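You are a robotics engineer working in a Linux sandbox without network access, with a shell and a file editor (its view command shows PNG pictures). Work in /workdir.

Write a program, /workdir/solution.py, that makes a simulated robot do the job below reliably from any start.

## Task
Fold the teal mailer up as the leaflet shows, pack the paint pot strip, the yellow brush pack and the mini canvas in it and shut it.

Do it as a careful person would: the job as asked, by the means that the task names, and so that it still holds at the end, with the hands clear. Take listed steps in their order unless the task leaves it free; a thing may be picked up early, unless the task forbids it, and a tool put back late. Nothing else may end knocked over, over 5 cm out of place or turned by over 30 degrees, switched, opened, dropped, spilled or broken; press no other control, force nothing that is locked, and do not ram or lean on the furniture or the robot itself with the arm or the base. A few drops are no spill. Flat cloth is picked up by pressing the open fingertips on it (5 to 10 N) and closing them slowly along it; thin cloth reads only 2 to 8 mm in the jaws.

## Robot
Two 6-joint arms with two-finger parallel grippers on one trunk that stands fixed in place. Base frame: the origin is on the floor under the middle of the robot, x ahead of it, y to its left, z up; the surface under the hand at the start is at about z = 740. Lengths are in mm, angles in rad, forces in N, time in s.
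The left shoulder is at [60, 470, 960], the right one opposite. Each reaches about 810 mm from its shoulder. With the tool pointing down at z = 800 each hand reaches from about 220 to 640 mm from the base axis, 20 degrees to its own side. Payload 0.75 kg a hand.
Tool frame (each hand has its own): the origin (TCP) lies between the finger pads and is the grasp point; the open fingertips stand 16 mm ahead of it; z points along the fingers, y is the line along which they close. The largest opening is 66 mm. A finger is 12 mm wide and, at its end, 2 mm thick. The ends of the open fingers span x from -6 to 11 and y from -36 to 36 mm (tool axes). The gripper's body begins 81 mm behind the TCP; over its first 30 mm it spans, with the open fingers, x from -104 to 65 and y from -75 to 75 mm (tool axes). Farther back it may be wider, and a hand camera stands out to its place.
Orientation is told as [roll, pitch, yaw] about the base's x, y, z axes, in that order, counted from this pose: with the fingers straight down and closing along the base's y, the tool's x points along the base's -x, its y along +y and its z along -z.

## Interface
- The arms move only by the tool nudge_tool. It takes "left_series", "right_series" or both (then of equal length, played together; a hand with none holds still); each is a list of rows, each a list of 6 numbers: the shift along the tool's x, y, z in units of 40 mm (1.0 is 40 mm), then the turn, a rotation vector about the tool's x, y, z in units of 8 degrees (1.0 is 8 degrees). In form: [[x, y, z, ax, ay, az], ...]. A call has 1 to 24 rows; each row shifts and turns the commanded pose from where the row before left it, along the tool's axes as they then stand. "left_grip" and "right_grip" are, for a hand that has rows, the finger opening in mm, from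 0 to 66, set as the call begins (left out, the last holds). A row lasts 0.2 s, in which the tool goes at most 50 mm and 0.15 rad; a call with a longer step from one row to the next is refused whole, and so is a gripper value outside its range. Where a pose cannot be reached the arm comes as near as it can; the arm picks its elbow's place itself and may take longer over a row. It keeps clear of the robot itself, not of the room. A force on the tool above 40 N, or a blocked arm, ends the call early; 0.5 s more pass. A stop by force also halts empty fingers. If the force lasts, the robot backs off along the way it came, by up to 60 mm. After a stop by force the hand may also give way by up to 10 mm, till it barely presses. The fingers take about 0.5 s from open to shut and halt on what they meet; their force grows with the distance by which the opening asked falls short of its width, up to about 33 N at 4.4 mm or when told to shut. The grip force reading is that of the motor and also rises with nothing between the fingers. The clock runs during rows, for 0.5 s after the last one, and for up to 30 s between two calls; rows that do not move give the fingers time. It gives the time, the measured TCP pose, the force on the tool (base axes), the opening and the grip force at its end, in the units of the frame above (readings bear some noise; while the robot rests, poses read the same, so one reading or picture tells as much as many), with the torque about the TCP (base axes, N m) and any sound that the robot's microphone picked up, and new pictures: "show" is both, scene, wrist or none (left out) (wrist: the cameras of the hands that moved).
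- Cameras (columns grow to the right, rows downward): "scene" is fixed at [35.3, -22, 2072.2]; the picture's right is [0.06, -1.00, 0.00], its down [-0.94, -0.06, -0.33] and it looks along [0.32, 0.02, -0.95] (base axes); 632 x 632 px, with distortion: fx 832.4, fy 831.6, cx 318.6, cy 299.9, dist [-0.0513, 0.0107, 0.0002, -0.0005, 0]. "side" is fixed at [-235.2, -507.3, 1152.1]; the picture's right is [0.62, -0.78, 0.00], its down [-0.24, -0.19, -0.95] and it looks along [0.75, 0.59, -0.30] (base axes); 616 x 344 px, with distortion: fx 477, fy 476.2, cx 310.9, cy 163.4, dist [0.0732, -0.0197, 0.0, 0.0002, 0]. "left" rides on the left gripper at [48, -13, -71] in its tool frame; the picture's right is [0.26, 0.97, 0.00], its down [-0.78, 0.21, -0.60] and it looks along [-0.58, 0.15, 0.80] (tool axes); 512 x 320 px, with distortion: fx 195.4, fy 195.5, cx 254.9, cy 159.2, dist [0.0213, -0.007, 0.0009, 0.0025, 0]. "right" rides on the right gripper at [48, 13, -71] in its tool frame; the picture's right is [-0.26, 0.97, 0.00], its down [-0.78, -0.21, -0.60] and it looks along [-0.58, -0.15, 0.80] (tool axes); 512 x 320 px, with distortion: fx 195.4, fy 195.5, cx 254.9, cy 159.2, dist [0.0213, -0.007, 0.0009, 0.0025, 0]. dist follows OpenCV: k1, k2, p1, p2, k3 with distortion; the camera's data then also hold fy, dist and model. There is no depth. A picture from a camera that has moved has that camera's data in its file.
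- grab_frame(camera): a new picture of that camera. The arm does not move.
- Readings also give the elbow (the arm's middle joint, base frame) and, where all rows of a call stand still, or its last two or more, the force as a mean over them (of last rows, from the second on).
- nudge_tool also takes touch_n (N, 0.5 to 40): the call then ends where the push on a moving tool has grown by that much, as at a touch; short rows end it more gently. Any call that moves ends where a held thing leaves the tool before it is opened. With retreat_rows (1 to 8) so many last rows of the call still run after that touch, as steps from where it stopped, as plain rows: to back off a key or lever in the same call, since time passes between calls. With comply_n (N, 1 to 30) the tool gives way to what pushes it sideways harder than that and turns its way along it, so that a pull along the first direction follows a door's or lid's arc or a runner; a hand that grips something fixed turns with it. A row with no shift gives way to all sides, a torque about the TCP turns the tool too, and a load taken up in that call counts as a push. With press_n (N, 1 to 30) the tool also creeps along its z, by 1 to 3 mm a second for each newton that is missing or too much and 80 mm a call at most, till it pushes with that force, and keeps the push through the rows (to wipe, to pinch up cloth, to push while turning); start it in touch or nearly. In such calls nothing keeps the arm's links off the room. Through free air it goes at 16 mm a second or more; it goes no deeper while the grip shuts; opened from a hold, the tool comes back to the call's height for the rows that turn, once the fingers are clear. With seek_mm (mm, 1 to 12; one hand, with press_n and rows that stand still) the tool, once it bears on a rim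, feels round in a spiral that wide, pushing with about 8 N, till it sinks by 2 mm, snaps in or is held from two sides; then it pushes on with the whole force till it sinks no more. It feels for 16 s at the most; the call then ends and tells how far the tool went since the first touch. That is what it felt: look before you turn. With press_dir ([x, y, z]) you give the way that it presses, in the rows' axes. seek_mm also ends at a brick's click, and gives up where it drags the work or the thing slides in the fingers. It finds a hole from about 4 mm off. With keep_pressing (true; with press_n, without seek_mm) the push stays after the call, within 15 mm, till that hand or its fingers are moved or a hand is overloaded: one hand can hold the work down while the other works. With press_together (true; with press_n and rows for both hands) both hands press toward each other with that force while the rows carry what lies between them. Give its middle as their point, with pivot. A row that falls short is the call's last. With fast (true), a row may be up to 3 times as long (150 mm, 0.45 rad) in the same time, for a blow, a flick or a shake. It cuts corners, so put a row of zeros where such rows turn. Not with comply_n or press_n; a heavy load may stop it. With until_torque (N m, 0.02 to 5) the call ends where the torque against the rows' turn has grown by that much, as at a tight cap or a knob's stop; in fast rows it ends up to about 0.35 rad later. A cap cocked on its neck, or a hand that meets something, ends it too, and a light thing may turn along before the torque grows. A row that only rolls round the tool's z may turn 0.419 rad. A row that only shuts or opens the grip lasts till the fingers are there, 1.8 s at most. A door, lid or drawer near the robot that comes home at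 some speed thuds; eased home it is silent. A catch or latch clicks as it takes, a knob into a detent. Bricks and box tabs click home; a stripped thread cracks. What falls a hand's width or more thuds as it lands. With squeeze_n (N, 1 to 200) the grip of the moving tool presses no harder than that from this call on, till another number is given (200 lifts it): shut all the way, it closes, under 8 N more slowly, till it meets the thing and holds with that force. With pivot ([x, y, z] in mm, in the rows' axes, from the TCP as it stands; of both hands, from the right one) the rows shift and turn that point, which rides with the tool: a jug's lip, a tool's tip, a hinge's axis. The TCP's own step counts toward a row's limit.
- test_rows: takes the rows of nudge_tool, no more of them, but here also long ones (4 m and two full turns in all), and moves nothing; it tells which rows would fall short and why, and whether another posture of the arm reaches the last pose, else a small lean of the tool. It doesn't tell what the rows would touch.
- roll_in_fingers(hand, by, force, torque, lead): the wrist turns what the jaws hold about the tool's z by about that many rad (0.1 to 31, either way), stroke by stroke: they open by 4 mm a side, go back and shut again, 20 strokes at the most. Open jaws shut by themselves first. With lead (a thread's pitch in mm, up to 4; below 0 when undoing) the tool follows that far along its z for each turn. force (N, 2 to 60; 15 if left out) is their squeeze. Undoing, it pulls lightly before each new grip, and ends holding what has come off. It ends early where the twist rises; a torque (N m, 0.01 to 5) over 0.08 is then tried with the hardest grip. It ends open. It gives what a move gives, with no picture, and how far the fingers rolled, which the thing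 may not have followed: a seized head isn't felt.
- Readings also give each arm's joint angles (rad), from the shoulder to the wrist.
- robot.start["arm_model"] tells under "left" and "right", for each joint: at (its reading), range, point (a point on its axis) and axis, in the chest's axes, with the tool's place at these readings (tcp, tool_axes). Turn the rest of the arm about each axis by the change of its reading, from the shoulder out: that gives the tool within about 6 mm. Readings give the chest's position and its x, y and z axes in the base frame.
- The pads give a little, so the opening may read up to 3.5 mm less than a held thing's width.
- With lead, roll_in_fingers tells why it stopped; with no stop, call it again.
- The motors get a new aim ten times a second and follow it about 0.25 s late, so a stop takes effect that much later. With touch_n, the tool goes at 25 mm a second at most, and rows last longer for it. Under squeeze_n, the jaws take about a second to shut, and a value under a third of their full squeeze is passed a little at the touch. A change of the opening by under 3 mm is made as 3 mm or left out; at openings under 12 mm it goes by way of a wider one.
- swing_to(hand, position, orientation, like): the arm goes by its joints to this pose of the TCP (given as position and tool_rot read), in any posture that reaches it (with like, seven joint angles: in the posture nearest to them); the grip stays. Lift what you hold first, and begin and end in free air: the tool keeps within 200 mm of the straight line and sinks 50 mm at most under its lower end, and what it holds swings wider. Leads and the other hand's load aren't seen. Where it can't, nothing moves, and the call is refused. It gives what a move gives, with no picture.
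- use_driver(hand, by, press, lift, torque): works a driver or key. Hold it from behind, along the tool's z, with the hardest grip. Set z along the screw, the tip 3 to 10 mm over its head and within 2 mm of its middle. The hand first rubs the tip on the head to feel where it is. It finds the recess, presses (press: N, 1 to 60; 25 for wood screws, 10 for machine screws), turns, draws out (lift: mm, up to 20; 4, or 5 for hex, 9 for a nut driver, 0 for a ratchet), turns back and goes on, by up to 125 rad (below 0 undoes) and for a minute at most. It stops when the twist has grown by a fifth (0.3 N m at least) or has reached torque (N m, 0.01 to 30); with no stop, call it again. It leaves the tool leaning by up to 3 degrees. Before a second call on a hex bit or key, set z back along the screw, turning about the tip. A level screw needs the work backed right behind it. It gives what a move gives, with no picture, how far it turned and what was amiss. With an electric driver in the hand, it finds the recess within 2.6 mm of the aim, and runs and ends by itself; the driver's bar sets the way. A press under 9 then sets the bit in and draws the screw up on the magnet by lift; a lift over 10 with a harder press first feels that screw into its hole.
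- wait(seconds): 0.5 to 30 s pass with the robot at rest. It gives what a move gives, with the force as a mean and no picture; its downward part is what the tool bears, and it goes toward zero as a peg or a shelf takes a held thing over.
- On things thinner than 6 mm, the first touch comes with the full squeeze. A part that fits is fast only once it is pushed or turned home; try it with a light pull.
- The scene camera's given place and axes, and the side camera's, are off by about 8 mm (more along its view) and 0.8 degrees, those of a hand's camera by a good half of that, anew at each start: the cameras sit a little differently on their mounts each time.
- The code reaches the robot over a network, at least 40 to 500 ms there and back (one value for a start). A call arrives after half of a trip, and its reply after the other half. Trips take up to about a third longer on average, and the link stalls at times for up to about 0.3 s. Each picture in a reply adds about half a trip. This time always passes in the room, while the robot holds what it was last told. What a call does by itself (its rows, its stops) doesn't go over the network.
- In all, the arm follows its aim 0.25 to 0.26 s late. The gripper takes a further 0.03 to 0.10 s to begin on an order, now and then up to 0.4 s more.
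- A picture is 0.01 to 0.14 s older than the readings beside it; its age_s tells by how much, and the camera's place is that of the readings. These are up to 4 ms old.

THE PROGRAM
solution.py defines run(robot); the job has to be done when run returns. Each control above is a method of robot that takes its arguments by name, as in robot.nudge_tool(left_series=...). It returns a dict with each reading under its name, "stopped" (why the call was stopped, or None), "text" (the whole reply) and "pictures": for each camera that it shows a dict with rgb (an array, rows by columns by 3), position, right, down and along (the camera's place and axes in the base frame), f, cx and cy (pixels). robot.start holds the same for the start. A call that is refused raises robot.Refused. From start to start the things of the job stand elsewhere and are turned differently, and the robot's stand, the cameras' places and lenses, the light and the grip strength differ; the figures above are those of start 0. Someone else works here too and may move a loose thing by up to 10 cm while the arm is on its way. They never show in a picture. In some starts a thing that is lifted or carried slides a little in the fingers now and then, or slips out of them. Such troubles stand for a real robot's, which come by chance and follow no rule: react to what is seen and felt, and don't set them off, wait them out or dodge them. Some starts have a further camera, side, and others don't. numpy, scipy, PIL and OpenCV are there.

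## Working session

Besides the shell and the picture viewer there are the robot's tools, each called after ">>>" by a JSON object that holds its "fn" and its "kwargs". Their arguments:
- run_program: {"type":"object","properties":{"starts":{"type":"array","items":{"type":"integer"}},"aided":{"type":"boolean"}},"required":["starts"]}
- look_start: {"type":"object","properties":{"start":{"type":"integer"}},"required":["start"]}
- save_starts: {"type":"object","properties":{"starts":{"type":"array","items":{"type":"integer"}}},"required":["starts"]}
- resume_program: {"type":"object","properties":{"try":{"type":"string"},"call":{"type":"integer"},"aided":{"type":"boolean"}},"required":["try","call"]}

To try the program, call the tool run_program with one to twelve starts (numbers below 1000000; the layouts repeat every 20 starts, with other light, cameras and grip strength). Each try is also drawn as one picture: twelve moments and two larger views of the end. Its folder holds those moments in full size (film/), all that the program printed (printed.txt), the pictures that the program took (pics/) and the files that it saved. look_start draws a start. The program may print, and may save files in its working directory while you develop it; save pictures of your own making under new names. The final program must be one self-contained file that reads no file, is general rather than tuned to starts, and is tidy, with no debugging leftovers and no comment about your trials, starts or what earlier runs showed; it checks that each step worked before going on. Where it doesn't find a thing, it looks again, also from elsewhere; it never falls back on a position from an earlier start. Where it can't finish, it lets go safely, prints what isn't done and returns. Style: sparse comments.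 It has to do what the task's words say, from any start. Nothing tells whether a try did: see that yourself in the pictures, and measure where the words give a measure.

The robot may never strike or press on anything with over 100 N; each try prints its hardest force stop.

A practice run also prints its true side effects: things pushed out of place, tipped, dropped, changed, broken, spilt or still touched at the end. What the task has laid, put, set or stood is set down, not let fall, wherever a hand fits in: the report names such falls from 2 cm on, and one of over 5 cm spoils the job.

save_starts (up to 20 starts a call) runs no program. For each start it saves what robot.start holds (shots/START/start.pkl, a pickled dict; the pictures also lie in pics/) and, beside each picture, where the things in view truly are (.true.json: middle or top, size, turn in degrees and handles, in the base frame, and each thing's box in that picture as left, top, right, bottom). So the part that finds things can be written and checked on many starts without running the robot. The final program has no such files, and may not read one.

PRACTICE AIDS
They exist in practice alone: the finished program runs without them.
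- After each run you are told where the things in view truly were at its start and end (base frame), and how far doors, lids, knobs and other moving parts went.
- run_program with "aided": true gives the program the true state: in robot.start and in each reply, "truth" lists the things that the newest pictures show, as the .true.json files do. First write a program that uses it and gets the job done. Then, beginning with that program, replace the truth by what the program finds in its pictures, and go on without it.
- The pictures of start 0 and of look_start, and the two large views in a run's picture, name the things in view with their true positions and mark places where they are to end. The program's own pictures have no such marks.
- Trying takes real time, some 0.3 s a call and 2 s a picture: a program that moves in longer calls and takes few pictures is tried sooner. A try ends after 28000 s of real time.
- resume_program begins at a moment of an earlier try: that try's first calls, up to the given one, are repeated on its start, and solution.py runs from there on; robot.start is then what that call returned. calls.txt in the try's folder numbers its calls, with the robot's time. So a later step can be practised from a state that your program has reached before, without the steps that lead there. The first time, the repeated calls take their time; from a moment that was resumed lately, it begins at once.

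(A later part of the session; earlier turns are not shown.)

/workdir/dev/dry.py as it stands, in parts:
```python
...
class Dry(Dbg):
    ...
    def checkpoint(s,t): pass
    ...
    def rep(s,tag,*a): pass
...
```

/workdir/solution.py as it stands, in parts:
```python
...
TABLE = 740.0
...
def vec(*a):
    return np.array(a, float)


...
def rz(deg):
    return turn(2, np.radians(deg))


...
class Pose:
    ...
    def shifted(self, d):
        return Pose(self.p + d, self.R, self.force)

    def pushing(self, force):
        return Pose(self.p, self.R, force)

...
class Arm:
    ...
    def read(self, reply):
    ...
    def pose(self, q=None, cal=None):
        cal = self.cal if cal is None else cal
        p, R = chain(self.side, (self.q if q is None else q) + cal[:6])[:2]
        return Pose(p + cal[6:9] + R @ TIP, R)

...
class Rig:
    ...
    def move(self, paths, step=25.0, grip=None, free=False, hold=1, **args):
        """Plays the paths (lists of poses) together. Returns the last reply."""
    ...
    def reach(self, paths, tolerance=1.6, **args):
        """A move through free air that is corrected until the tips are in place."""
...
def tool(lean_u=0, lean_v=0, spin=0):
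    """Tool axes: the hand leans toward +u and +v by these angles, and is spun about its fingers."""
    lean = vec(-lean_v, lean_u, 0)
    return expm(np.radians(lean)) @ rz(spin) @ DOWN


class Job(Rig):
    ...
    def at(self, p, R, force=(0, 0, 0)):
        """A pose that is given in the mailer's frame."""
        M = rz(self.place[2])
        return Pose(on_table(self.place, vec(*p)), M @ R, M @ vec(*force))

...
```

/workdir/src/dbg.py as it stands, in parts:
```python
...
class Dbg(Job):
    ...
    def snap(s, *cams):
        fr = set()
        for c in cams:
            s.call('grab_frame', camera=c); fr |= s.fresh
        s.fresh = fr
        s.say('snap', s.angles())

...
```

```bash
cd /workdir; cat src/b_vision.py; cat src/c_job.py; cat src/dbg.py; cat dev/mk
```

```text
CARD = 2.7
HALF_OUTLINE = [(-110, 0), (-113, 7), (-120, 10), (-120, 101), (-117.8, 102), (-116, 133), (-102, 157), (-67, 157),
                (-61.5, 155), (-61.5, 163), (-58, 164), (-55, 226.7), (55, 226.7), (58, 164), (61.5, 163),
                (61.5, 155), (67, 157), (102, 157), (116, 133), (118, 102), (122, 95), (125, 100), (129, 107.5),
                (136, 117), (148, 127.5), (172, 141.5), (216, 141.5), (233, 94), (240.5, 93), (241, 88), (274, 88),
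                (283, 85.5), (289.5, 79), (292, 70), (292, 0)]
OUTLINE = np.array(HALF_OUTLINE + [(u, -v) for u, v in HALF_OUTLINE[-2:0:-1]], float)

SIDES = {1: 'left', -1: 'right'}


class Panel:
    """A panel of the flat blank: u runs from the front wall to the lid, v to the left."""

    def __init__(self, parent, hinge, outward, outline):
        self.parent, self.outline = parent, np.array(outline, float)
        self.hinge, self.outward = vec(*hinge, CARD / 2), vec(*outward, 0)


def make_panels():
    whole = lambda half: half + [(u, -v) for u, v in half[::-1] if v]
    panels = {
        'base': Panel(None, (0, 0), (0, 0), whole([(-61.5, 103.2), (61.5, 103.2)])),
        'front wall': Panel('base', (-61.5, 0), (-1, 0),
                            whole([(-110, 0), (-113, 7), (-120, 10), (-120, 100), (-61.5, 100)])),
        'back wall': Panel('base', (61.5, 0), (1, 0), whole([(61.5, 100), (120.4, 100)])),
        'lid': Panel('back wall', (120.4, 0), (1, 0), whole([(120.4, 92), (240.2, 92)])),
        'tuck flap': Panel('lid', (240.2, 0), (1, 0), whole([(240.2, 88), (274, 88), (283, 85.5), (289.5, 79),
                                                             (292, 70)]))}
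    ear = [(64, 100), (67, 157), (102, 157), (116, 133), (118, 100)]
    wing = [(123, 92), (125, 100), (129, 107.5), (136, 117), (148, 127.5), (172, 141.5), (216, 141.5), (233, 92)]
    for s, side in SIDES.items():
        for name, parent, hinge, outline in (
                ('front ear', 'front wall', 100, [(-u, v) for u, v in ear]),
                ('back ear', 'back wall', 100, ear),
                ('outer wall', 'base', 103.2, [(-61.5, 103.2), (-61.5, 162.4), (61.5, 162.4), (61.5, 103.2)]),
                ('wall top', side + ' outer wall', 162.4, [(-60, 162.4), (-58, 169.1), (58, 169.1), (60, 162.4)]),
                ('inner wall', side + ' wall top', 169.1, [(-58, 169.1), (-55, 226.7), (55, 226.7), (58, 169.1)]),
                ('lid wing', 'lid', 92, wing)):
            panels[side + ' ' + name] = Panel(parent, (0, s * hinge), (0, s), [(u, s * v) for u, v in outline])
    return panels


PANELS = make_panels()


def folded(angles):
    """For each panel the turn and shift that take it from the flat blank to its folded place."""
    frames = {'base': (np.eye(3), np.zeros(3))}
    for name, panel in PANELS.items():
        if panel.parent:
            R, t = frames[panel.parent]
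            E = turn(1, -panel.outward[0] * np.radians(angles.get(name, 0))) if panel.outward[0] else \
                turn(0, panel.outward[1] * np.radians(angles.get(name, 0)))
            frames[name] = R @ E, t + R @ (panel.hinge - E @ panel.hinge)
    return frames


class View:
    """A picture with the best known pose of its camera."""

    def __init__(self, picture, place, axes):
        self.lens = {k: picture[k] for k in ('f', 'cx', 'cy')}
        self.lens.update(fy=picture.get('fy', picture['f']), dist=picture.get('dist', np.zeros(5)))
        self.c, self.R = place, axes
        self.rgb = cv2.GaussianBlur(picture['rgb'].astype(np.float32), (0, 0), 0.7)
        red, green = self.rgb[..., 0], self.rgb[..., 1]
        self.teal = (green - red) / (green + red + 20)
        self.light = self.rgb.mean(2)

    def project(self, points, nudge=None):
        c, R = (self.c, self.R) if nudge is None else (self.c + nudge[:3], expm(nudge[3:]) @ self.R)
        X = (points - c) @ R
        depth = np.maximum(X[..., 2], 1)
        x, y = X[..., 0] / depth, X[..., 1] / depth
        k1, k2, p1, p2, k3 = self.lens['dist']
        r2 = np.minimum(x * x + y * y, 3.2)
        g = 1 + r2 * (k1 + r2 * (k2 + r2 * k3))
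        return np.stack([self.lens['f'] * (x * g + 2 * p1 * x * y + p2 * (r2 + 2 * x * x)) + self.lens['cx'],
                         self.lens['fy'] * (y * g + p1 * (r2 + 2 * y * y) + 2 * p2 * x * y) + self.lens['cy']], -1)

    def depth(self, points):
        return (points - self.c) @ self.R[:, 2]

    def nudge(self, d):
        self.c, self.R = self.c + d[:3], expm(d[3:]) @ self.R

    def from_above(self, image, middle, half, res, z):
        """The image as it lies on the level z: rows run along x, columns along y."""
        ticks = np.arange(-half, half + 1e-6, res)
        x, y = np.meshgrid(middle[0] + ticks, middle[1] + ticks, indexing='ij')
        points = np.stack([x, y, np.full_like(x, z)], -1)
        pixels = np.where(self.depth(points)[..., None] > 20, self.project(points), -9)
        return sample(image, pixels)


def sample(image, pixels):
    pixels = pixels.astype(np.float32)
    return cv2.remap(image, pixels[..., 0], pixels[..., 1], cv2.INTER_LINEAR, borderValue=(np.nan,) * 4)


def along_polygon(corners, spacing):
    """Points on a polygon's sides, and the sides' directions."""
    points, ways = [], []
    for a, b in zip(corners, np.roll(corners, -1, 0)):
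        n = int(norm(b - a) / spacing)
        points += [a + (b - a) * (i + 0.5) / n for i in range(n)]
        ways += [unit(b - a)] * n
    return np.array(points), np.array(ways)


def on_table(place, points):
    """From the mailer's frame (x, y, yaw in degrees) to the base frame."""
    return vec(place[0], place[1], TABLE) + points @ rz(place[2]).T


def search_blank(view, middle, half, yaws):
    """Coarse place of the flat blank, by matching its shape."""
    res = 5.0
    teal = view.from_above(view.teal, middle, half, res, TABLE + CARD)
    light = view.from_above(view.light, middle, half, res, TABLE + CARD)
    card = teal > 0.15
    if card.sum() < 500:
        return None
    score = np.float32(card - 0.5 * ((teal < -0.03) & (light > 1.4 * np.median(light[card]))))
    pad, best = 66, (0, None)
    score = np.pad(score, pad)
    for yaw in yaws:
        shape = np.zeros((2 * pad + 1,) * 2, np.uint8)
        corners = OUTLINE @ rz(yaw)[:2, :2].T / res + pad
        cv2.fillPoly(shape, [np.round(corners[:, ::-1] * 16).astype(np.int32)], 1, shift=4)
        match = cv2.matchTemplate(score, shape.astype(np.float32), cv2.TM_CCORR)
        i, j = np.unravel_index(match.argmax(), match.shape)
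        if match[i, j] > best[0]:
            best = match[i, j], vec(middle[0] - half + i * res, middle[1] - half + j * res, yaw)
    return best[1] if best[0] > 0.6 * card.sum() else None


def outline_edges(view, points, ways, outward, radius):
    """Where teal ends and something lighter begins, looked for across each model edge."""
    at = view.project(points)
    t = view.project(points + ways) - at
    normal = np.c_[-t[:, 1], t[:, 0]] / (np.linalg.norm(t, axis=1)[:, None] + 1e-9)
    normal *= np.sign(np.sum(normal * (view.project(points + outward) - at), 1))[:, None]
    d = np.arange(-radius - 3, radius + 3.01, 0.5)
    lines = at[:, None] + normal[:, None] * d[None, :, None]
    teal, light = sample(view.teal, lines), sample(view.light, lines)
    fall = teal[:, 4:-8] - teal[:, 8:-4]
    ok = (teal[:, :-12] > 0.15) & (teal[:, 12:] < 0) & (light[:, 12:] > 0.8 * light[:, :-12]) & np.isfinite(fall)
    score = np.where(ok, fall, 0) * (1 - 0.3 * (d[6:-6] / radius) ** 2)
    k, i = score.argmax(1), np.arange(len(at))
    good = (score[i, k] > 0.08) & (view.depth(points) > 20) & (k > 0) & (k < score.shape[1] - 1)
    k = np.clip(k, 1, score.shape[1] - 2)
    a, b, c = score[i, k - 1], score[i, k], score[i, k + 1]
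    offset = d[6:-6][k] + 0.25 * np.clip((c - a) / (2 * b - a - c + 1e-9), -1, 1)
    return good, at + normal * offset[:, None], normal


def fit_camera_to_blank(view, place, radii=(16, 11, 7, 4, 3, 3)):
    """Moves the view's camera till the blank's outline fits. Returns the fit's information matrix."""
    flat, ways = along_polygon(OUTLINE, 4)
    points = on_table(place, np.c_[flat, np.full(len(flat), CARD)])
    ways = np.c_[ways, np.zeros(len(ways))] @ rz(place[2]).T
    outward = np.cross([0, 0, 1.0], ways)
    scale = vec(1, 1, 1, 0.005, 0.005, 0.005)
    for radius in radii:
        good, target, normal = outline_edges(view, points, ways, outward, radius)
        if good.sum() < 50:
            return None
        damping = 0.3 if radius > 8 else 0.02
        fit = least_squares(lambda x: np.r_[np.sum((view.project(points[good], x * scale) - target[good])
                                                   * normal[good], 1), x * damping],
                            np.zeros(6), loss='cauchy', f_scale=max(0.5, radius / 5))
        view.nudge(fit.x * scale)
    if np.median(np.abs(fit.fun[:-6])) > 0.5:
        return None
    J = fit.jac / scale
    return J.T @ J


def sight_blank(view, place, half=450, spread=9):
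    """The camera's pose in the blank's frame and the weight of that measurement, or None."""
    found = search_blank(view, place, half, place[2] + np.arange(-spread, spread + 1, 3))
    if found is None:
        return None
    c, R = view.c, view.R
    information = fit_camera_to_blank(view, found)
    if information is None:
        return None
    rays = (on_table(found, np.array([[0, 0, 0], [0, 99, 0], [0, -99, 0]])) - view.c) @ view.R @ R.T
    middle, a, b = c + rays * (TABLE - c[2]) / rays[:, 2:]
    seen = vec(middle[0], middle[1], np.degrees(np.arctan2(b[0] - a[0], a[1] - b[1])))
    M = rz(found[2])
    frame = np.kron(np.eye(2), M)
    floor = np.diag(np.r_[[0.7] * 3, np.radians([0.2] * 3)] ** 2)
    covariance = frame.T @ np.linalg.inv(information) @ frame * 4 + floor
    return (M.T @ (view.c - vec(found[0], found[1], TABLE)), M.T @ view.R,
            np.linalg.inv(np.linalg.cholesky(covariance)), seen)


def sight_error(sight, c, R, place):
    M = rz(place[2])
    return sight[2] @ np.r_[M.T @ (c - vec(place[0], place[1], TABLE)) - sight[0], logm(M.T @ R @ sight[1].T)]


def tool(lean_u=0, lean_v=0, spin=0):
    """Tool axes: the hand leans toward +u and +v by these angles, and is spun about its fingers."""
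    lean = vec(-lean_v, lean_u, 0)
    return expm(np.radians(lean)) @ rz(spin) @ DOWN


class Job(Rig):
    def __init__(self, robot):
        super().__init__(robot)
        self.scene_fix = np.zeros(6)
        self.place = None

    def view_of(self, name, picture):
        if name == 'scene':
            view = View(picture, picture['position'], camera_axes(picture))
            view.nudge(self.scene_fix)
            return view
        arm = self.left if name == 'left' else self.right
        q = arm.joints_of(picture)
        view = View(picture, *arm.camera_pose(q))
        view.q = q
        return view

    def look(self, name):
        return self.view_of(name, self.call('grab_frame', camera=name)['pictures'][name])

    def at(self, p, R, force=(0, 0, 0)):
        """A pose that is given in the mailer's frame."""
        M = rz(self.place[2])
        return Pose(on_table(self.place, vec(*p)), M @ R, M @ vec(*force))

    def parked(self, arm):
        return Pose((130, 190 * arm.side, 1000), tool(spin=-70 * arm.side))

    def calibrate(self):
        """Finds both arms' errors, the scene camera's and the blank's place from views of the blank."""
        stations = [(330, 170, 940, 0, 10, -20), (400, 130, 860, -20, 0, 20), (330, 150, 830, 10, 45, -70),
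                    (430, 170, 850, 0, 20, -125), (340, 120, 820, 0, 0, -60), (340, 130, 820, -20, 0, 15),
                    (400, 140, 840, 15, 50, -20), (330, 130, 850, 20, 15, -100)]
        for _ in range(3):
            before = self.sight_from_scene()
            self.place = before[1][3]
            sights = []
            for x, y, z, lean_u, lean_v, spin in stations:
                poses = {arm: Pose((x, y * arm.side, z), tool(lean_u, lean_v * arm.side, spin * arm.side))
                         for arm in self.arms}
                pictures = self.move(poses, step=35, free=True, hold=2, show='wrist')['pictures']
                for arm in self.arms:
                    view = self.view_of(arm.name, pictures[arm.name])
                    sight = sight_blank(view, self.place + vec(0, 0, 0))
                    if sight is not None:
                        sights.append((arm, view.q, sight))
                self.solve_calibration(before, sights)
            self.move({arm: [arm.goal.shifted((0, 40 * arm.side, 100)), self.parked(arm)] for arm in self.arms},
                      step=35, free=True)
            after = self.sight_from_scene()
            self.sights = sights
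            if norm(after[1][3] - before[1][3]) < 9 and min(sum(s[0] is arm for s in sights) for arm in self.arms) > 4:
                return
        raise Failed('the hand cameras could not be matched to the blank')

    def sight_from_scene(self):
        for _ in range(3):
            picture = self.call('grab_frame', camera='scene')['pictures']['scene']
            sight = sight_blank(self.view_of('scene', picture), vec(320, 0, 0), half=500, spread=66)
            if sight is not None:
                return (picture['position'], camera_axes(picture)), sight
        raise Failed('no flat mailer in sight')

    def solve_calibration(self, scene, sights):
        sigma = np.r_[CAL_SIGMA, CAL_SIGMA, [10.0] * 3, np.radians([0.8] * 3), 100, 100, 20]
        mean = np.r_[np.zeros(36), self.place]
        (c, R), scene_sight = scene

        def errors(z):
            x = mean + z * sigma
            cal = {self.left: x[:15], self.right: x[15:30]}
            out = [sight_error(sight, *arm.camera_pose(q, cal[arm]), x[36:]) for arm, q, sight in sights]
            out = [e / (1 + e @ e / 40) ** 0.25 for e in out]
            return np.concatenate([z, sight_error(scene_sight, c + x[30:33], expm(x[33:36]) @ R, x[36:])] + out)

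        now = np.r_[self.left.cal, self.right.cal, self.scene_fix, self.place]
        fit = least_squares(errors, (now - mean) / sigma, method='lm', xtol=1e-4, ftol=1e-4)
        x = mean + fit.x * sigma
        self.left.cal, self.right.cal, self.scene_fix, self.place = x[:15], x[15:30], x[30:36], x[36:]
        self.misfit = np.linalg.norm(fit.fun[39:].reshape(-1, 6), axis=1)
        for arm in self.arms:
            arm.goal = arm.pose(arm.aim)


import pickle, time, base64, zlib, traceback
np.set_printoptions(precision=1, suppress=True, linewidth=220)
REF = {'teal mailer': (0, 0), 'back wall': (91.1, 0), 'front wall': (-90.9, 0), 'lid': (180.4, 0), 'tuck flap': (266, 0)}
for _n, _s in (('left', 1), ('right', -1)):
    REF.update({_n + ' back ear': (89.7, _s * 127.3), _n + ' front ear': (-89.7, _s * 127.3), _n + ' inner wall': (0, _s * 198.35), _n + ' outer wall': (0, _s * 133), _n + ' wall top': (0, _s * 165.8), _n + ' lid wing': (181.7, _s * 113.8)})


class Dbg(Job):
    def __init__(s, robot):
        s.n = 0; s.T = {}; s.fresh = set(); s.log = []; s.lines = []; s.pics = []; s.npic = 0; s.fix = None; s.verbose = True
        super().__init__(robot)
        s.note(robot.start)

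    def note(s, r):
        for t in r.get('truth', []): s.T[t['name'].replace('teal mailer ', '')] = t
        s.fresh = {t['name'].replace('teal mailer ', '') for t in r.get('truth', [])}

    def call(s, name, **args):
        h = s.heard
        r = super().call(name, **args); s.n += 1; s.note(r); s.reply = r
        if r['stopped']: s.say('STOP', r['stopped'], '|', r['text'].split('t: ')[0][:200].replace('\n', ' '))
        if s.heard != h: s.say('SOUND', s.heard[len(h):])
        s.log.append(dict(n=s.n, name=name, t=r.get('t'), **{a.name: dict(q=a.q, aim=a.aim, cmd=a.command, way=a.way, felt=a.felt, mom=r.get(a.name + '_moment'), w=a.width, goal=(a.goal.p, a.goal.R, a.goal.force), cal=a.cal) for a in s.arms}, truth=r.get('truth'), pictures=r.get('pictures') or None, scene_fix=s.scene_fix, place=s.place))
        return r

    def say(s, *a):
        line = '%d ' % s.n + ' '.join(str(x) for x in a); s.lines.append(line)
        if s.verbose: print(line)

    def true_place(s):
        if s.fix is None or all(abs(s.T[n].get('now', 0)) < 1 for n in s.fresh):
            names = [n for n in s.fresh if n in REF]
            a = np.array([complex(*REF[n]) for n in names]); b = np.array([complex(*s.T[n]['centre'][:2]) for n in names])
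            r = np.sum((b - b.mean()) * np.conj(a - a.mean())); r /= abs(r); o = b.mean() - r * a.mean()
            p = vec(o.real, o.imag, np.degrees(np.angle(r)))
        else:
            m = s.T['teal mailer']; p = vec(*m['centre'][:2], (m['yaw'] + 270) % 360 - 180)
        if s.fix is None:
            dy = s.place[2] - p[2]; s.fix = vec(*(s.place[:2] - rz(dy)[:2, :2] @ p[:2]), dy)
        return vec(*(rz(s.fix[2])[:2, :2] @ p[:2] + s.fix[:2]), p[2] + s.fix[2])

    def angles(s):
        if not s.T: return ''
        ab = lambda n: ''.join(w[0] for w in n.split()) if ' ' in n else n
        m = s.T['teal mailer']; d = s.true_place() - s.place
        return 'box %s t%s z%d ' % (np.r_[rz(-s.place[2])[:2, :2] @ d[:2], d[2]], m['tilt'], m['centre'][2] - 741) + ' '.join('%s=%.0f' % (ab(n), s.T[n]['now']) for n in sorted(s.fresh) if abs(s.T[n].get('now', 0)) > 1.4)

    def rep(s, tag, *arms):
        M = rz(s.place[2]); o = tag + ' '
        for a in arms:
            p = a.pose().p
            o += '%s %s e%s F%s w%.0f | ' % (a.name[0].upper(), M.T @ (p - vec(*s.place[:2], TABLE)), M.T @ (p - a.goal.p), np.round(M.T @ a.felt).astype(int), a.width)
        s.say(o + s.angles())

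    def snap(s, *cams):
        fr = set()
        for c in cams:
            s.call('grab_frame', camera=c); fr |= s.fresh
        s.fresh = fr
        s.say('snap', s.angles())

    def save(s):
        pickle.dump(s.log, open('log.pkl', 'wb')); open('lines.txt', 'w').write('\n'.join(s.lines) + '\n')

    def checkpoint(s, tag):
        skip = ('robot', 'log', 'lines', 'pics', 'left', 'right', 'arms', 'reply', 'sights')
        plain = lambda a: {k: ((v.p, v.R, v.force) if isinstance(v, Pose) else v) for k, v in a.__dict__.items()}
        d = dict(job={k: v for k, v in s.__dict__.items() if k not in skip}, left=plain(s.left), right=plain(s.right))
        open('state_%s.txt' % tag, 'w').write('STATE = %r\n' % base64.b64encode(zlib.compress(pickle.dumps(d))).decode())
        s.say('checkpoint', tag)

    @classmethod
    def restore(cls, robot, state):
        d = pickle.loads(zlib.decompress(base64.b64decode(state)))
        s = cls.__new__(cls); s.__dict__.update(d['job']); s.robot = robot; s.log = []; s.lines = []
        for h in ('left', 'right'):
            a = Arm.__new__(Arm); a.__dict__.update(d[h]); a.goal = Pose(*a.goal); setattr(s, h, a)
        s.arms = s.left, s.right
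        return s


STATE = None
def run(robot):
    j = Dbg.restore(robot, STATE) if STATE else Dbg(robot)
    try:
        experiment(j)
    except Exception:
        j.say(traceback.format_exc()[-700:])
    j.save()
#!/bin/bash
# mk experiment [statefile]
cd /workdir; cat src/[a-c]_*.py $(ls src/[d-h]_*.py 2>/dev/null) src/dbg.py dev/$1.py $2 > solution.py; python3 -c "import ast;ast.parse(open('/workdir/solution.py').read())"
```

```bash
cd /workdir; cat dev/x4.py dev/x5.py; cat dev/hand.py dev/dry.py dev/scan.py; ls tmp pics | head -50; cat runs/011_start16/lines.txt | tail -30
```

```text
def lift(j, a, name, hinge, out, L, stops, lean=35, w=24, F=5, step=5, follow=0):
    hinge, out = vec(*hinge), vec(*out, 0); up = vec(0, 0, 1)
    spin = 0 if abs(out[1]) > .5 else -90 * a.side
    Rt = lambda th: tool((lean - follow * th) * out[0], (lean - follow * th) * out[1], spin)
    off = lambda th: -Rt(th)[:, 1] * np.sign(Rt(th)[:, 1] @ out) * w / 2
    R = Rt(0)
    rad = lambda th: -(out * np.cos(np.radians(th)) + up * np.sin(np.radians(th)))
    edge = lambda th, r=L: hinge - r * rad(th)
    e = edge(0) + off(0)
    j.move({a: j.at(e + out * 8 + up * 50, R)}, grip={a: w}, free=True)
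    j.reach({a: j.at(e + out * 8 + up * 8, R)}, show='wrist')
    j.move({a: j.at(e + out * 7 + up, R, (0, 0, -2))}, step=3)
    j.move({a: j.at(e + up, R, rad(0) * F - up * 1)}, step=2); j.rep('in lean %d F %d' % (lean, F), a)
    d = rz(-j.place[2]) @ (a.pose().p - j.at(e, R).p)
    t0 = 0; o = []
    for t1 in stops:
        j.move({a: [j.at(edge(t) + off(t) + d, Rt(t), rad(t) * F) for t in np.linspace(t0, t1, max(1, int((t1 - t0) / step)) + 1)[1:]]}, step=30, hold=0)
        p = rz(-j.place[2]) @ (a.pose().p - vec(*j.place[:2], TABLE)) - d - off(t1) - hinge
        o.append('%d: tip %.1f r %.1f flap %.1f' % (t1, np.degrees(np.arctan2(p[2], p @ out)), np.hypot(p[2], p @ out), j.T[name]['now'])); t0 = t1
        if j.T[name]['now'] < t1 - 12: break
    j.say(' | '.join(o))
    j.move({a: j.at(edge(t1, L + 15) + off(t1), Rt(t1))}, step=5)
    j.move({a: j.at(edge(t1, L + 20) + off(t1) + out * 30 + up * 10, R)}, free=True); j.rep('away')


def experiment(j):
    L, R = j.arms
    Rh = tool(-5, -35, 15)
    j.move({R: j.at((88, -25, 120), Rh)}, grip={R: 0}, free=True)
    j.reach({R: j.at((88, -25, 14), Rh)})
    j.move({R: j.at((88, -25, 5), Rh, (0, 0, -14))}, step=3); j.rep('hold', R)
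    j.move({L: j.at((85, 165, 150), tool(0, 30, 0))}, free=True)
    for lean, F in ((35, 5), (15, 5), (50, 5), (35, 10), (0, 5), (35, 2.5)):
        lift(j, L, 'left back ear', (85, 100, 1.35), (0, 1), 57, [5, 10, 15, 15, 15, 15, 20, 25], lean=lean, F=F)
        if j.T['left back ear']['now'] > 1:
            j.move({L: [j.at((85, 135, 60), tool(0, 20, 0)), j.at((85, 135, 6), tool(0, 20, 0), (0, 0, -5)), j.at((85, 135, 60), tool(0, 20, 0))]}, grip={L: 0}); j.rep('flattened')
    lift(j, L, 'left back ear', (85, 100, 1.35), (0, 1), 57, [70], lean=35, F=5)
    j.checkpoint('ear')
def push(j, a, hinge, out, r, t0, tops, lean0=35, lean1=5, hold=1):
    hinge, out = vec(*hinge), vec(*out, 0); up = vec(0, 0, 1)
    spin = 0 if abs(out[1]) > .5 else -90 * a.side
    def P(th, r=r):
        c, s = np.cos(np.radians(th)), np.sin(np.radians(th)); lean = np.interp(th, [70, 130], [lean0, lean1])
        return j.at(hinge + r * (out * c + up * s) + 3.5 * (out * s - up * c), tool(lean * out[0], lean * out[1], spin))
    j.move({a: [P(t0, r + 40), P(t0)]}, grip={a: 0}, free=True); j.rep('under', a)
    th = t0
    for top in tops:
        j.move({a: [P(t) for t in np.arange(th + 10, top + 1, 10)]}, step=8, hold=hold); f = a.felt; hi = j.T['left back ear']['now']
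        th = max(20, top - 100)
        j.move({a: [P(t) for t in np.arange(top - 10, th - 1, -10)]}, step=8); j.say('top', hi, 'rest', j.T['left back ear']['now'], 'F', f)
    j.move({a: [P(th, r + 40), P(th, r + 40).shifted((0, 0, 80))]}, free=True)



def experiment(j):
    L, R = j.arms
    j.snap('left')
    push(j, L, (85, 100, 1.35), (0, 1), 44, 20, [90, 90])
    push(j, L, (85, 100, 1.35), (0, 1), 44, 20, [90], hold=40)
    j.call('wait', seconds=20); j.rep('wait')
    push(j, L, (85, 100, 1.35), (0, 1), 44, 20, [110, 130, 130, 150, 160, 170])
    j.snap('scene'); j.call('wait', seconds=20); j.rep('wait'); j.call('wait', seconds=30); j.rep('wait')
from scipy.spatial import ConvexHull
def boxpts(x0,x1,y0,y1,z0,z1): return np.array([[x,y,z] for x in (x0,x1) for y in (y0,y1) for z in (z0,z1)],float)
def hand_parts(side,w):
    P={}
    for s in (1,-1):
        P['f%+d'%s]=np.array([[x,s*(w/2+y),z] for z,xs,ys in ((16,(-3,9),(0,2)),(-44,(-24,27),(0,23)),(-81,(-24,27),(0,26))) for x in xs for y in ys],float)
    P['rail']=boxpts(-25,25,-75,75,-95,-78)
    P['d405']=boxpts(-106,-55,-22,22,-150,-100)
    P['mount']=boxpts(-60,0,-15,15,-150,-120)
    P['cam']=boxpts(42,65,-13*side-9,-13*side+9,-90,-68)
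    P['wrist']=boxpts(-28,28,-28,28,-228,-95)
    return P
_C={}
def hand_geo(side,w):
    k=side,round(w)
    if k not in _C:
        G={}
        for n,P in hand_parts(side,round(w)).items():
            h=ConvexHull(P); E={tuple(sorted((s[i],s[(i+1)%3]))) for s in h.simplices for i in range(3)}
            G[n]=(np.concatenate([np.linspace(P[a],P[b],max(2,int(norm(P[a]-P[b])/6))) for a,b in E]),h.equations)
        _C[k]=G
    return _C[k]
def clearances(poses,widths,place=None,angles=None):
    """poses: {arm: Pose}; returns {label: distance}"""
    out={};W={}
    for a,ps in poses.items():
        o=ps.p-ps.R@TIP; W[a]={n:(o+P@ps.R.T,E,o,ps.R) for n,(P,E) in hand_geo(a.side,widths[a]).items()}
        for n,(P,E,o,R) in W[a].items():
            L=a.name[0].upper()+'.'+n
            out[L+'/table']=P[:,2].min()-TABLE
            out[L+'/stand']=np.maximum(P[:,0]-175,P[:,2]-833).min()
            if angles is not None:
                for pn,S in panel_points(place,angles).items():
                    X=(S-o)@R; out[L+'/'+pn]=(X@E[:,:3].T+E[:,3]).max(1).min()-1.35
    if len(W)==2:
        A,B=W.values()
        for n,(P,E,o,R) in A.items():
            for m,(P2,E2,o2,R2) in B.items():
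                out['L.%s/R.%s'%(n,m)]=min((((P-o2)@R2)@E2[:,:3].T+E2[:,3]).max(1).min(),(((P2-o)@R)@E[:,:3].T+E[:,3]).max(1).min())
    return out
_PP={}
def panel_points(place,angles):
    if not _PP:
        for n,p in PANELS.items():
            poly=p.outline; lo,hi=poly.min(0),poly.max(0)
            g=np.array([(u,v) for u in np.arange(lo[0],hi[0],5) for v in np.arange(lo[1],hi[1],5) if cv2.pointPolygonTest(poly.astype(np.float32),(u,v),False)>0]).reshape(-1,2)
            g=np.r_[g,along_polygon(poly,2)[0]]; _PP[n]=np.c_[g,np.full(len(g),1.35)]
    F=folded(angles)
    return {n:on_table(place,P@F[n][0].T+F[n][1]) for n,P in _PP.items()}
import sys
exec(open('/workdir/solution.py').read()); exec(open('/workdir/dev/hand.py').read())
class Rb: pass
class Dry(Dbg):
    """Kinematic dry run: prints the tightest clearances and wrist angles of each move."""
    def __init__(s,place):
        rb=Rb(); rb.start=pickle.load(open('/workdir/shots/16/start.pkl','rb')); super().__init__(rb)
        s.place=vec(*place); s.fold={}; s.trace={a:[] for a in s.arms}; s.verbose=False; s.limit=12
        for a in s.arms:
            def rt(pose,near,a=a,f=a.row_to):
                q,row=f(pose,near); s.trace[a].append((pose,q)); return q,row
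            a.row_to=rt
    def calibrate(s):
        for a in s.arms: s.swing(a,s.parked(a))
    def true_place(s): return s.place
    def checkpoint(s,t): pass
    def swing(s,a,pose): a.q=a.solve(pose) if pose else a.q; a.restart(a.q)
    def rep(s,tag,*a): pass
    def call(s,name,**k):
        s.n+=1
        if name=='nudge_tool':
            line=[f for f in traceback.extract_stack() if f.name not in('call','move','reach')][-1]
            worst={};msg=''
            w0={a:a.width for a in s.arms}
            for a in s.arms: a.width=k.get(a.name+'_grip',a.width)
            N=max(map(len,s.trace.values()))
            for i in sorted(set(range(N-1,-1,-3))):
                for n,d in clearances({a:s.trace[a][i][0] if s.trace[a] else a.goal for a in s.arms},{a:a.width for a in s.arms}).items():
                    if not (n[2]=='f' and n.endswith('table') and d>-2): worst[n]=min(d,worst.get(n,1e9))
            for a in s.arms:
                if s.trace[a]:
                    Q=np.degrees([a.q]+[q for p,q in s.trace[a]]); a.q=s.trace[a][-1][1]
                    if np.abs(Q[:,4]).min()<15 or np.abs(np.diff(Q,axis=0)).max()>14 or Q[:,2].min()<32 or np.abs(Q[:,[3,5]]).max()>160: msg+=' %s J5min %.0f jump %.0f elbow %.0f J46 %.0f'%(a.name,np.abs(Q[:,4]).min(),np.abs(np.diff(Q,axis=0)).max(),Q[:,2].min(),np.abs(Q[:,[3,5]]).max())
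                s.trace[a]=[]
            bad=sorted((d,n) for n,d in worst.items() if d<s.limit)[:3]
            if bad or msg: print(s.n,line.name,line.lineno,' '.join('%s %.0f'%(n,d) for d,n in bad),msg)
        return {'stopped':None,'text':'','pictures':{}}
if __name__=='__main__':
    for pl in eval(sys.argv[1]) if len(sys.argv)>1 else [(350,-20,-3)]:
        j=Dry(pl)
        try: experiment(j); print('done',pl,j.n)
        except Failed as e: print(j.n,e,[(f.name,f.lineno) for f in traceback.extract_tb(e.__traceback__)][1:])
import sys
sys.argv=sys.argv[:1]; __name__='scan'
exec(open('/workdir/dev/dry.py').read())
def margin(a,pose):
    q=a.solve(pose,vec(.7,.4,1.6,0,.9,0))
    if q is None: return None
    if q[4]<0: q=a.solve(pose,np.r_[q[:3],q[3]-np.pi*np.sign(q[3]),-q[4],q[5]-np.pi*np.sign(q[5])])
    return None if q is None else np.degrees(q)
def evalp(j,a,pose,w,angles,other=None,touch=()):
    poses={a:pose};W={a:w}
    if other: o=j.right if a is j.left else j.left; poses[o]=other[0];W[o]=other[1]
    C=clearances(poses,W,j.place,angles); me=a.name[0].upper()+'.'; out={}
    for n,d in C.items():
        if me not in n: continue
        if n.startswith(me+'f') and (n.endswith('table') or n.split('/')[1] in touch):
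            if d<-3: out[n]=d
            continue
        out[n]=d
    return sorted((d,n) for n,d in out.items())
def scan(j,a,tip,w,angles,other=None,touch=(),lu=range(-45,46,15),lv=range(-15,76,15),sp=range(-180,180,30),top=4,cap=30):
    res=[];s=a.side
    for u in lu:
        for v in lv:
            for k in sp:
                pose=j.at(tip,tool(u,v*s,k*s)); q=margin(a,pose)
                if q is None or q[4]<18 or q[2]<35 or abs(q[5])>160 or abs(q[3])>150: continue
                c=evalp(j,a,pose,w,angles,other,touch); res.append((min(c[0][0],cap)-.02*np.hypot(u,v),(u,v,k),c[:2],q))
    res.sort(key=lambda r:-r[0])
    for r in res[:top]: print('  ',r[1],' '.join('%s %.0f'%(n,d) for d,n in r[2]),'q',np.round(r[3]).astype(int))
def show(j,a,tip,o,w,angles,other=None,touch=(),tag=''):
    pose=j.at(tip,tool(o[0],o[1]*a.side,o[2]*a.side)); q=margin(a,pose)
    print(tag,np.round(tip),o,' '.join('%s %.0f'%(n,d) for d,n in evalp(j,a,pose,w,angles,other,touch)[:3]),'q',None if q is None else np.round(q).astype(int))
def onpanel(name,angles,u,v,z):
    R,t=folded(angles)[name]; return R@vec(u,v,z)+t
pics:

tmp:
all1.png
all2.png
avg.npy
fing.pkl
leaf.png
m.png
m2.png
o.png
ortho.py
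pnp.pkl
tab.py
tab2.py
124 snap box [0.5 1.  0.2] t0 z1 lbe=36
125 under L [ 83.7 142.   12.7] e[-1.3 -0.6 -0.4] F[-4  3  2] w0 | box [0.5 1.  0.2] t0 z1 lbe=39
127 top 88.0 rest 43.6 F [-4.5  5.2  1.3]
129 top 87.3 rest 45.6 F [-4.5  4.3  1.4]
131 under L [ 84.1 141.4  13.9] e[-0.9 -1.2  0.8] F[-4  3  2] w0 | box [0.5 1.  0.2] t0 z1 lbe=46
134 top 88.5 rest 50.1 F [-3.4  3.8  1.2]
136 wait box [0.5 1.  0.2] t0 z1 lbe=50
137 under L [ 84.6 142.6  13.1] e[-0.4  0.   0. ] F[-4  4  2] w0 | box [1.5 1.  0.2] t0 z1 lbe=50
139 top 108.0 rest 55.6 F [-4.9  6.   1.1]
141 top 129.8 rest 66.6 F [-4.7  6.6  2.5]
143 top 130.2 rest 69.7 F [-5.1  6.9  1.9]
145 top 151.7 rest 78.6 F [-5.5  7.7  1.5]
147 top 162.3 rest 85.9 F [-4.3  6.8  2.2]
149 top 172.0 rest 92.9 F [-5.6  7.5  3. ]
151 snap box [1.5 1.  0.2] t0 z1 lbe=93
152 wait box [1.5 1.  0.2] t0 z1 lbe=93
153 wait box [1.5 1.  0.2] t0 z1 lbe=93
```

View /workdir/start0/pics/000_scene.png

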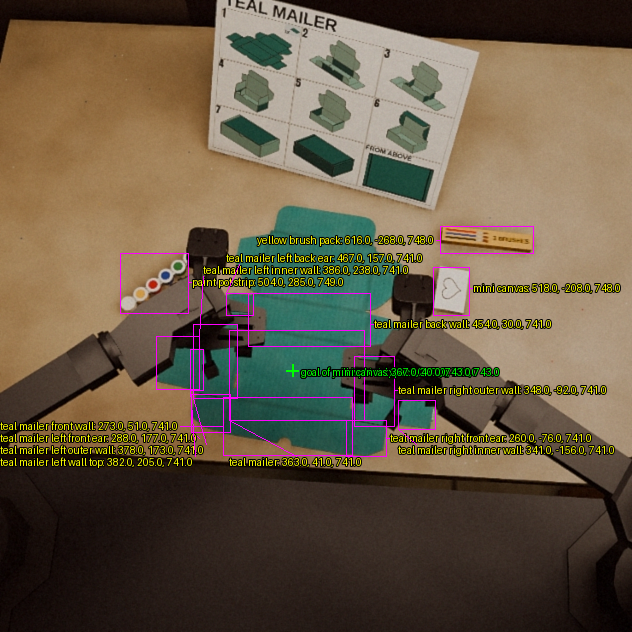

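View /workdir/tmp/leaf.png

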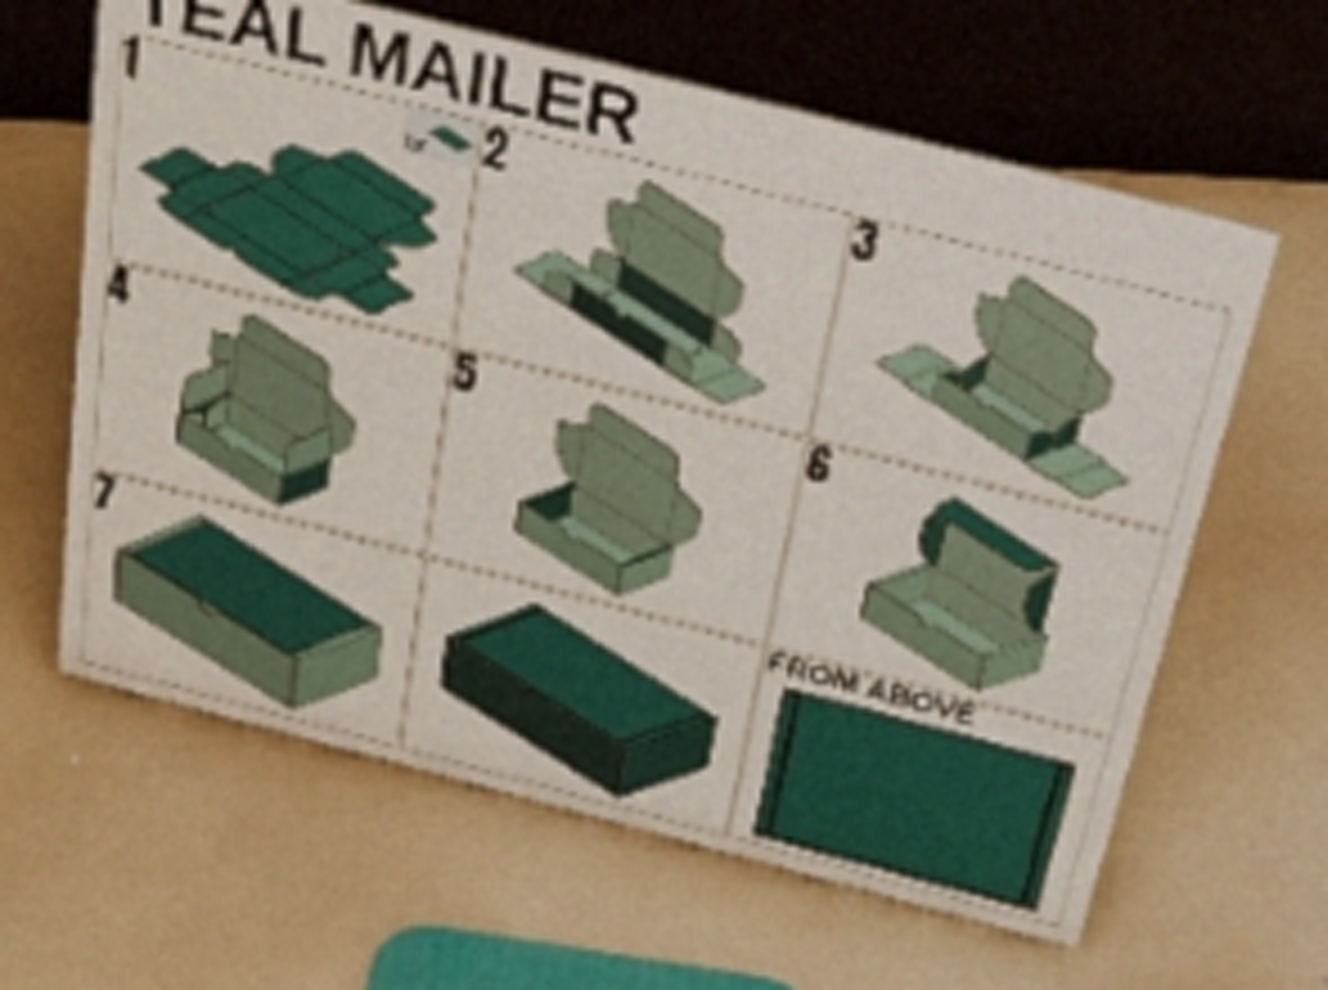

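```bash
cd /workdir; python3 -c "
import json
d=json.load(open('shots/16/pics/000_scene.true.json'))
d=d if isinstance(d,list) else d.get('truth',d)
for t in d: print(t)
" | cut -c1-420
```

```text
time_s
things
```

```bash
cd /workdir; python3 -c "
import json
d=json.load(open('shots/16/pics/000_scene.true.json'))
for t in d['things']: print({k:v for k,v in t.items() if k!='box'})
" | cut -c1-380
```

```text
{'name': 'teal mailer', 'centre': [350.0, -20.0, 741.0], 'size': [206.0, 123.0, 3.0], 'yaw': -93.0, 'tilt': 0, 'foot_top_z': [740.0, 743.0]}
{'name': 'paint pot strip', 'centre': [442.0, 382.0, 749.0], 'size': [154.0, 24.0, 19.0], 'yaw': 10.0, 'tilt': 0, 'foot_top_z': [740.0, 759.0]}
{'name': 'teal mailer inside', 'top': [354.0, -20.0, 743.0], 'size': [162.0, 96.0], 'yaw': -93.0}
{'name': 'yellow brush pack', 'centre': [593.0, -249.0, 748.0], 'size': [155.0, 28.0, 16.0], 'yaw': 50.0, 'tilt': 0, 'foot_top_z': [740.0, 756.0]}
{'name': 'mini canvas', 'centre': [454.0, -358.0, 748.0], 'size': [76.0, 51.0, 16.0], 'yaw': 92.0, 'tilt': 0, 'foot_top_z': [740.0, 756.0]}
{'name': 'teal mailer left wall top', 'centre': [360.0, 146.0, 741.0], 'moves': 'turns', 'axis': [1.0, -0.06, 0.0], 'pivot': [359.0, 142.0, 741.0], 'now': 0.0, 'shut_open': [90.0, 0.0]}
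{'name': 'teal mailer left inner wall', 'centre': [362.0, 178.0, 741.0], 'handles': [[363.0, 199.0, 741.0]], 'moves': 'turns', 'axis': [1.0, -0.06, 0.0], 'pivot': [360.0, 149.0, 741.0], 'now': 0.0, 'shut_open': [90.0, 0.0]}
{'name': 'teal mailer left outer wall', 'centre': [358.0, 113.0, 741.0], 'moves': 'turns', 'axis': [1.0, -0.06, 0.0], 'pivot': [356.0, 83.0, 741.0], 'now': 0.0, 'shut_open': [90.0, 0.0]}
{'name': 'teal mailer left back ear', 'centre': [447.0, 102.0, 741.0], 'handles': [[444.0, 124.0, 741.0]], 'moves': 'turns', 'axis': [1.0, -0.06, 0.0], 'pivot': [448.0, 75.0, 741.0], 'now': 0.0, 'shut_open': [90.0, 0.0]}
{'name': 'teal mailer left front ear', 'centre': [268.0, 112.0, 741.0], 'handles': [[273.0, 134.0, 741.0]], 'moves': 'turns', 'axis': [1.0, -0.06, 0.0], 'pivot': [264.0, 85.0, 741.0], 'now': -0.0, 'shut_open': [90.0, 0.0]}
{'name': 'teal mailer left lid wing', 'centre': [538.0, 83.0, 741.0], 'handles': [[553.0, 103.0, 741.0]], 'moves': 'turns', 'axis': [1.0, -0.06, 0.0], 'pivot': [534.0, 62.0, 741.0], 'now': 0.0, 'shut_open': [90.0, 0.0]}
{'name': 'teal mailer back wall', 'centre': [441.0, -25.0, 741.0], 'moves': 'turns', 'axis': [-0.06, -1.0, 0.0], 'pivot': [412.0, -23.0, 741.0], 'now': -0.0, 'shut_open': [90.0, 0.0]}
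{'name': 'teal mailer right wall top', 'centre': [341.0, -185.0, 741.0], 'moves': 'turns', 'axis': [-1.0, 0.06, 0.0], 'pivot': [341.0, -182.0, 741.0], 'now': 0.0, 'shut_open': [90.0, 0.0]}
{'name': 'teal mailer right inner wall', 'centre': [339.0, -218.0, 741.0], 'handles': [[338.0, -239.0, 741.0]], 'moves': 'turns', 'axis': [-1.0, 0.06, 0.0], 'pivot': [341.0, -189.0, 741.0], 'now': 0.0, 'shut_open': [90.0, 0.0]}
{'name': 'teal mailer right outer wall', 'centre': [343.0, -153.0, 741.0], 'moves': 'turns', 'axis': [-1.0, 0.06, 0.0], 'pivot': [344.0, -123.0, 741.0], 'now': 0.0, 'shut_open': [90.0, 0.0]}
{'name': 'teal mailer right back ear', 'centre': [433.0, -152.0, 741.0], 'handles': [[427.0, -174.0, 741.0]], 'moves': 'turns', 'axis': [-1.0, 0.06, 0.0], 'pivot': [436.0, -125.0, 741.0], 'now': 0.0, 'shut_open': [90.0, 0.0]}
```

```bash
cd /workdir; cat > dev/prim.py <<'EOF'
UP = vec(0, 0, 1)
def cs(t): return np.cos(np.radians(t)), np.sin(np.radians(t))
def loc(j, a): return rz(-j.place[2]) @ (a.pose().p - vec(*j.place[:2], TABLE))
def T(a, u, v, k): return tool(u, v * a.side, k * a.side)
def hold(j, a, u, v, R, F=16, via=90):
    j.move({a: j.at((u, v, via), R)}, grip={a: 0}, free=True)
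    j.reach({a: j.at((u, v, 14), R)})
    j.move({a: j.at((u, v, 4), R, (0, 0, -F))}, step=4); j.rep('hold', a)
def unhold(j, a, up=80):
    g = a.goal
    j.move({a: [g.pushing((0, 0, 0)), g.pushing((0, 0, 0)).shifted((0, 0, 10))]}, step=5, hold=0)
    j.move({a: a.goal.shifted((0, 0, up))}, free=True)
def lift(j, a, name, hinge, out, L, stops, R, w=24, F=5, step=6):
    hinge, out = vec(*hinge), vec(*out, 0)
    off = -R[:, 1] * np.sign(R[:, 1] @ out) * w / 2
    rad = lambda th: -(out * cs(th)[0] + UP * cs(th)[1])
    edge = lambda th, r=L: hinge - r * rad(th)
    e = edge(0) + off
    j.move({a: j.at(e + out * 8 + UP * 50, R)}, grip={a: w}, free=True)
    j.reach({a: j.at(e + out * 8 + UP * 8, R)}, show='wrist')
    j.move({a: j.at(e + out * 7 + UP, R, (0, 0, -2))}, step=3)
    j.move({a: j.at(e + UP, R, rad(0) * F - UP * 1)}, step=2); j.rep('in', a)
    d = loc(j, a) - e
    t0 = 0
    for t1 in stops:
        j.move({a: [j.at(edge(t) + off + d, R, rad(t) * F) for t in np.linspace(t0, t1, max(1, int((t1 - t0) / step)) + 1)[1:]]}, step=30, hold=0)
        j.rep('lift %d' % t1, a); t0 = t1
    j.move({a: [j.at(edge(t1, L + 12) + off, R), j.at(edge(t1, L + 12) + off + out * 25 + UP * 10, R)]}, step=6); j.rep('away')
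EOF
cat > dev/mk <<'EOF'
#!/bin/bash
cd /workdir; cat src/[a-c]_*.py $(ls src/[d-h]_*.py 2>/dev/null) src/dbg.py dev/prim.py dev/$1.py $2 > solution.py; python3 -c "import ast;ast.parse(open('/workdir/solution.py').read())"
EOF
cat > dev/x6.py <<'EOF'
def experiment(j):
    L, R = j.arms
    hold(j, R, 135, -45, T(R, -15, 25, -20))
    j.move({L: j.at((150, 165, 150), T(L, -15, 20, 0))}, free=True)
    lift(j, L, 'left lid wing', (190, 92, 1.35), (0, 1), 49.5, [30, 75], T(L, -18, 15, 0))
    unhold(j, R)
    hold(j, R, -30, -70, T(R, -15, 0, -90), 22)
    j.checkpoint('wing')
    Rf = T(L, -10, 45, -90)
    j.move({L: j.at((143, 150, 60), Rf)}, grip={L: 0}, free=True)
    j.reach({L: j.at((143, 135, 6), Rf)}, show='wrist')
    j.move({L: [j.at((143, 125, 3), Rf, (0, 0, -2)), j.at((143, 96, 3), Rf, (0, -3, -1))]}, step=4); j.rep('root', L)
    for t1 in (20, 40, 60, 80, 95):
        j.move({L: [j.at((61.5 + 81.5 * cs(t)[0] + 3 * cs(t)[1] * 0, 94, 3 + 81.5 * cs(t)[1]), Rf, (0, -3, 0)) for t in np.arange(t1 - 15, t1 + 1, 5)]}, step=10, show='wrist'); j.rep('back %d' % t1, L)
    j.snap('scene')
    j.move({L: L.goal.pushing((0, 0, 0)).shifted((20, 70, 20))}, step=8); j.snap('scene')
    j.checkpoint('b1')
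EOF
dev/mk x6 runs/009_start16/state_cal.txt; python3 dev/dry.py
```

```text
done (350, -20, -3) 27
```

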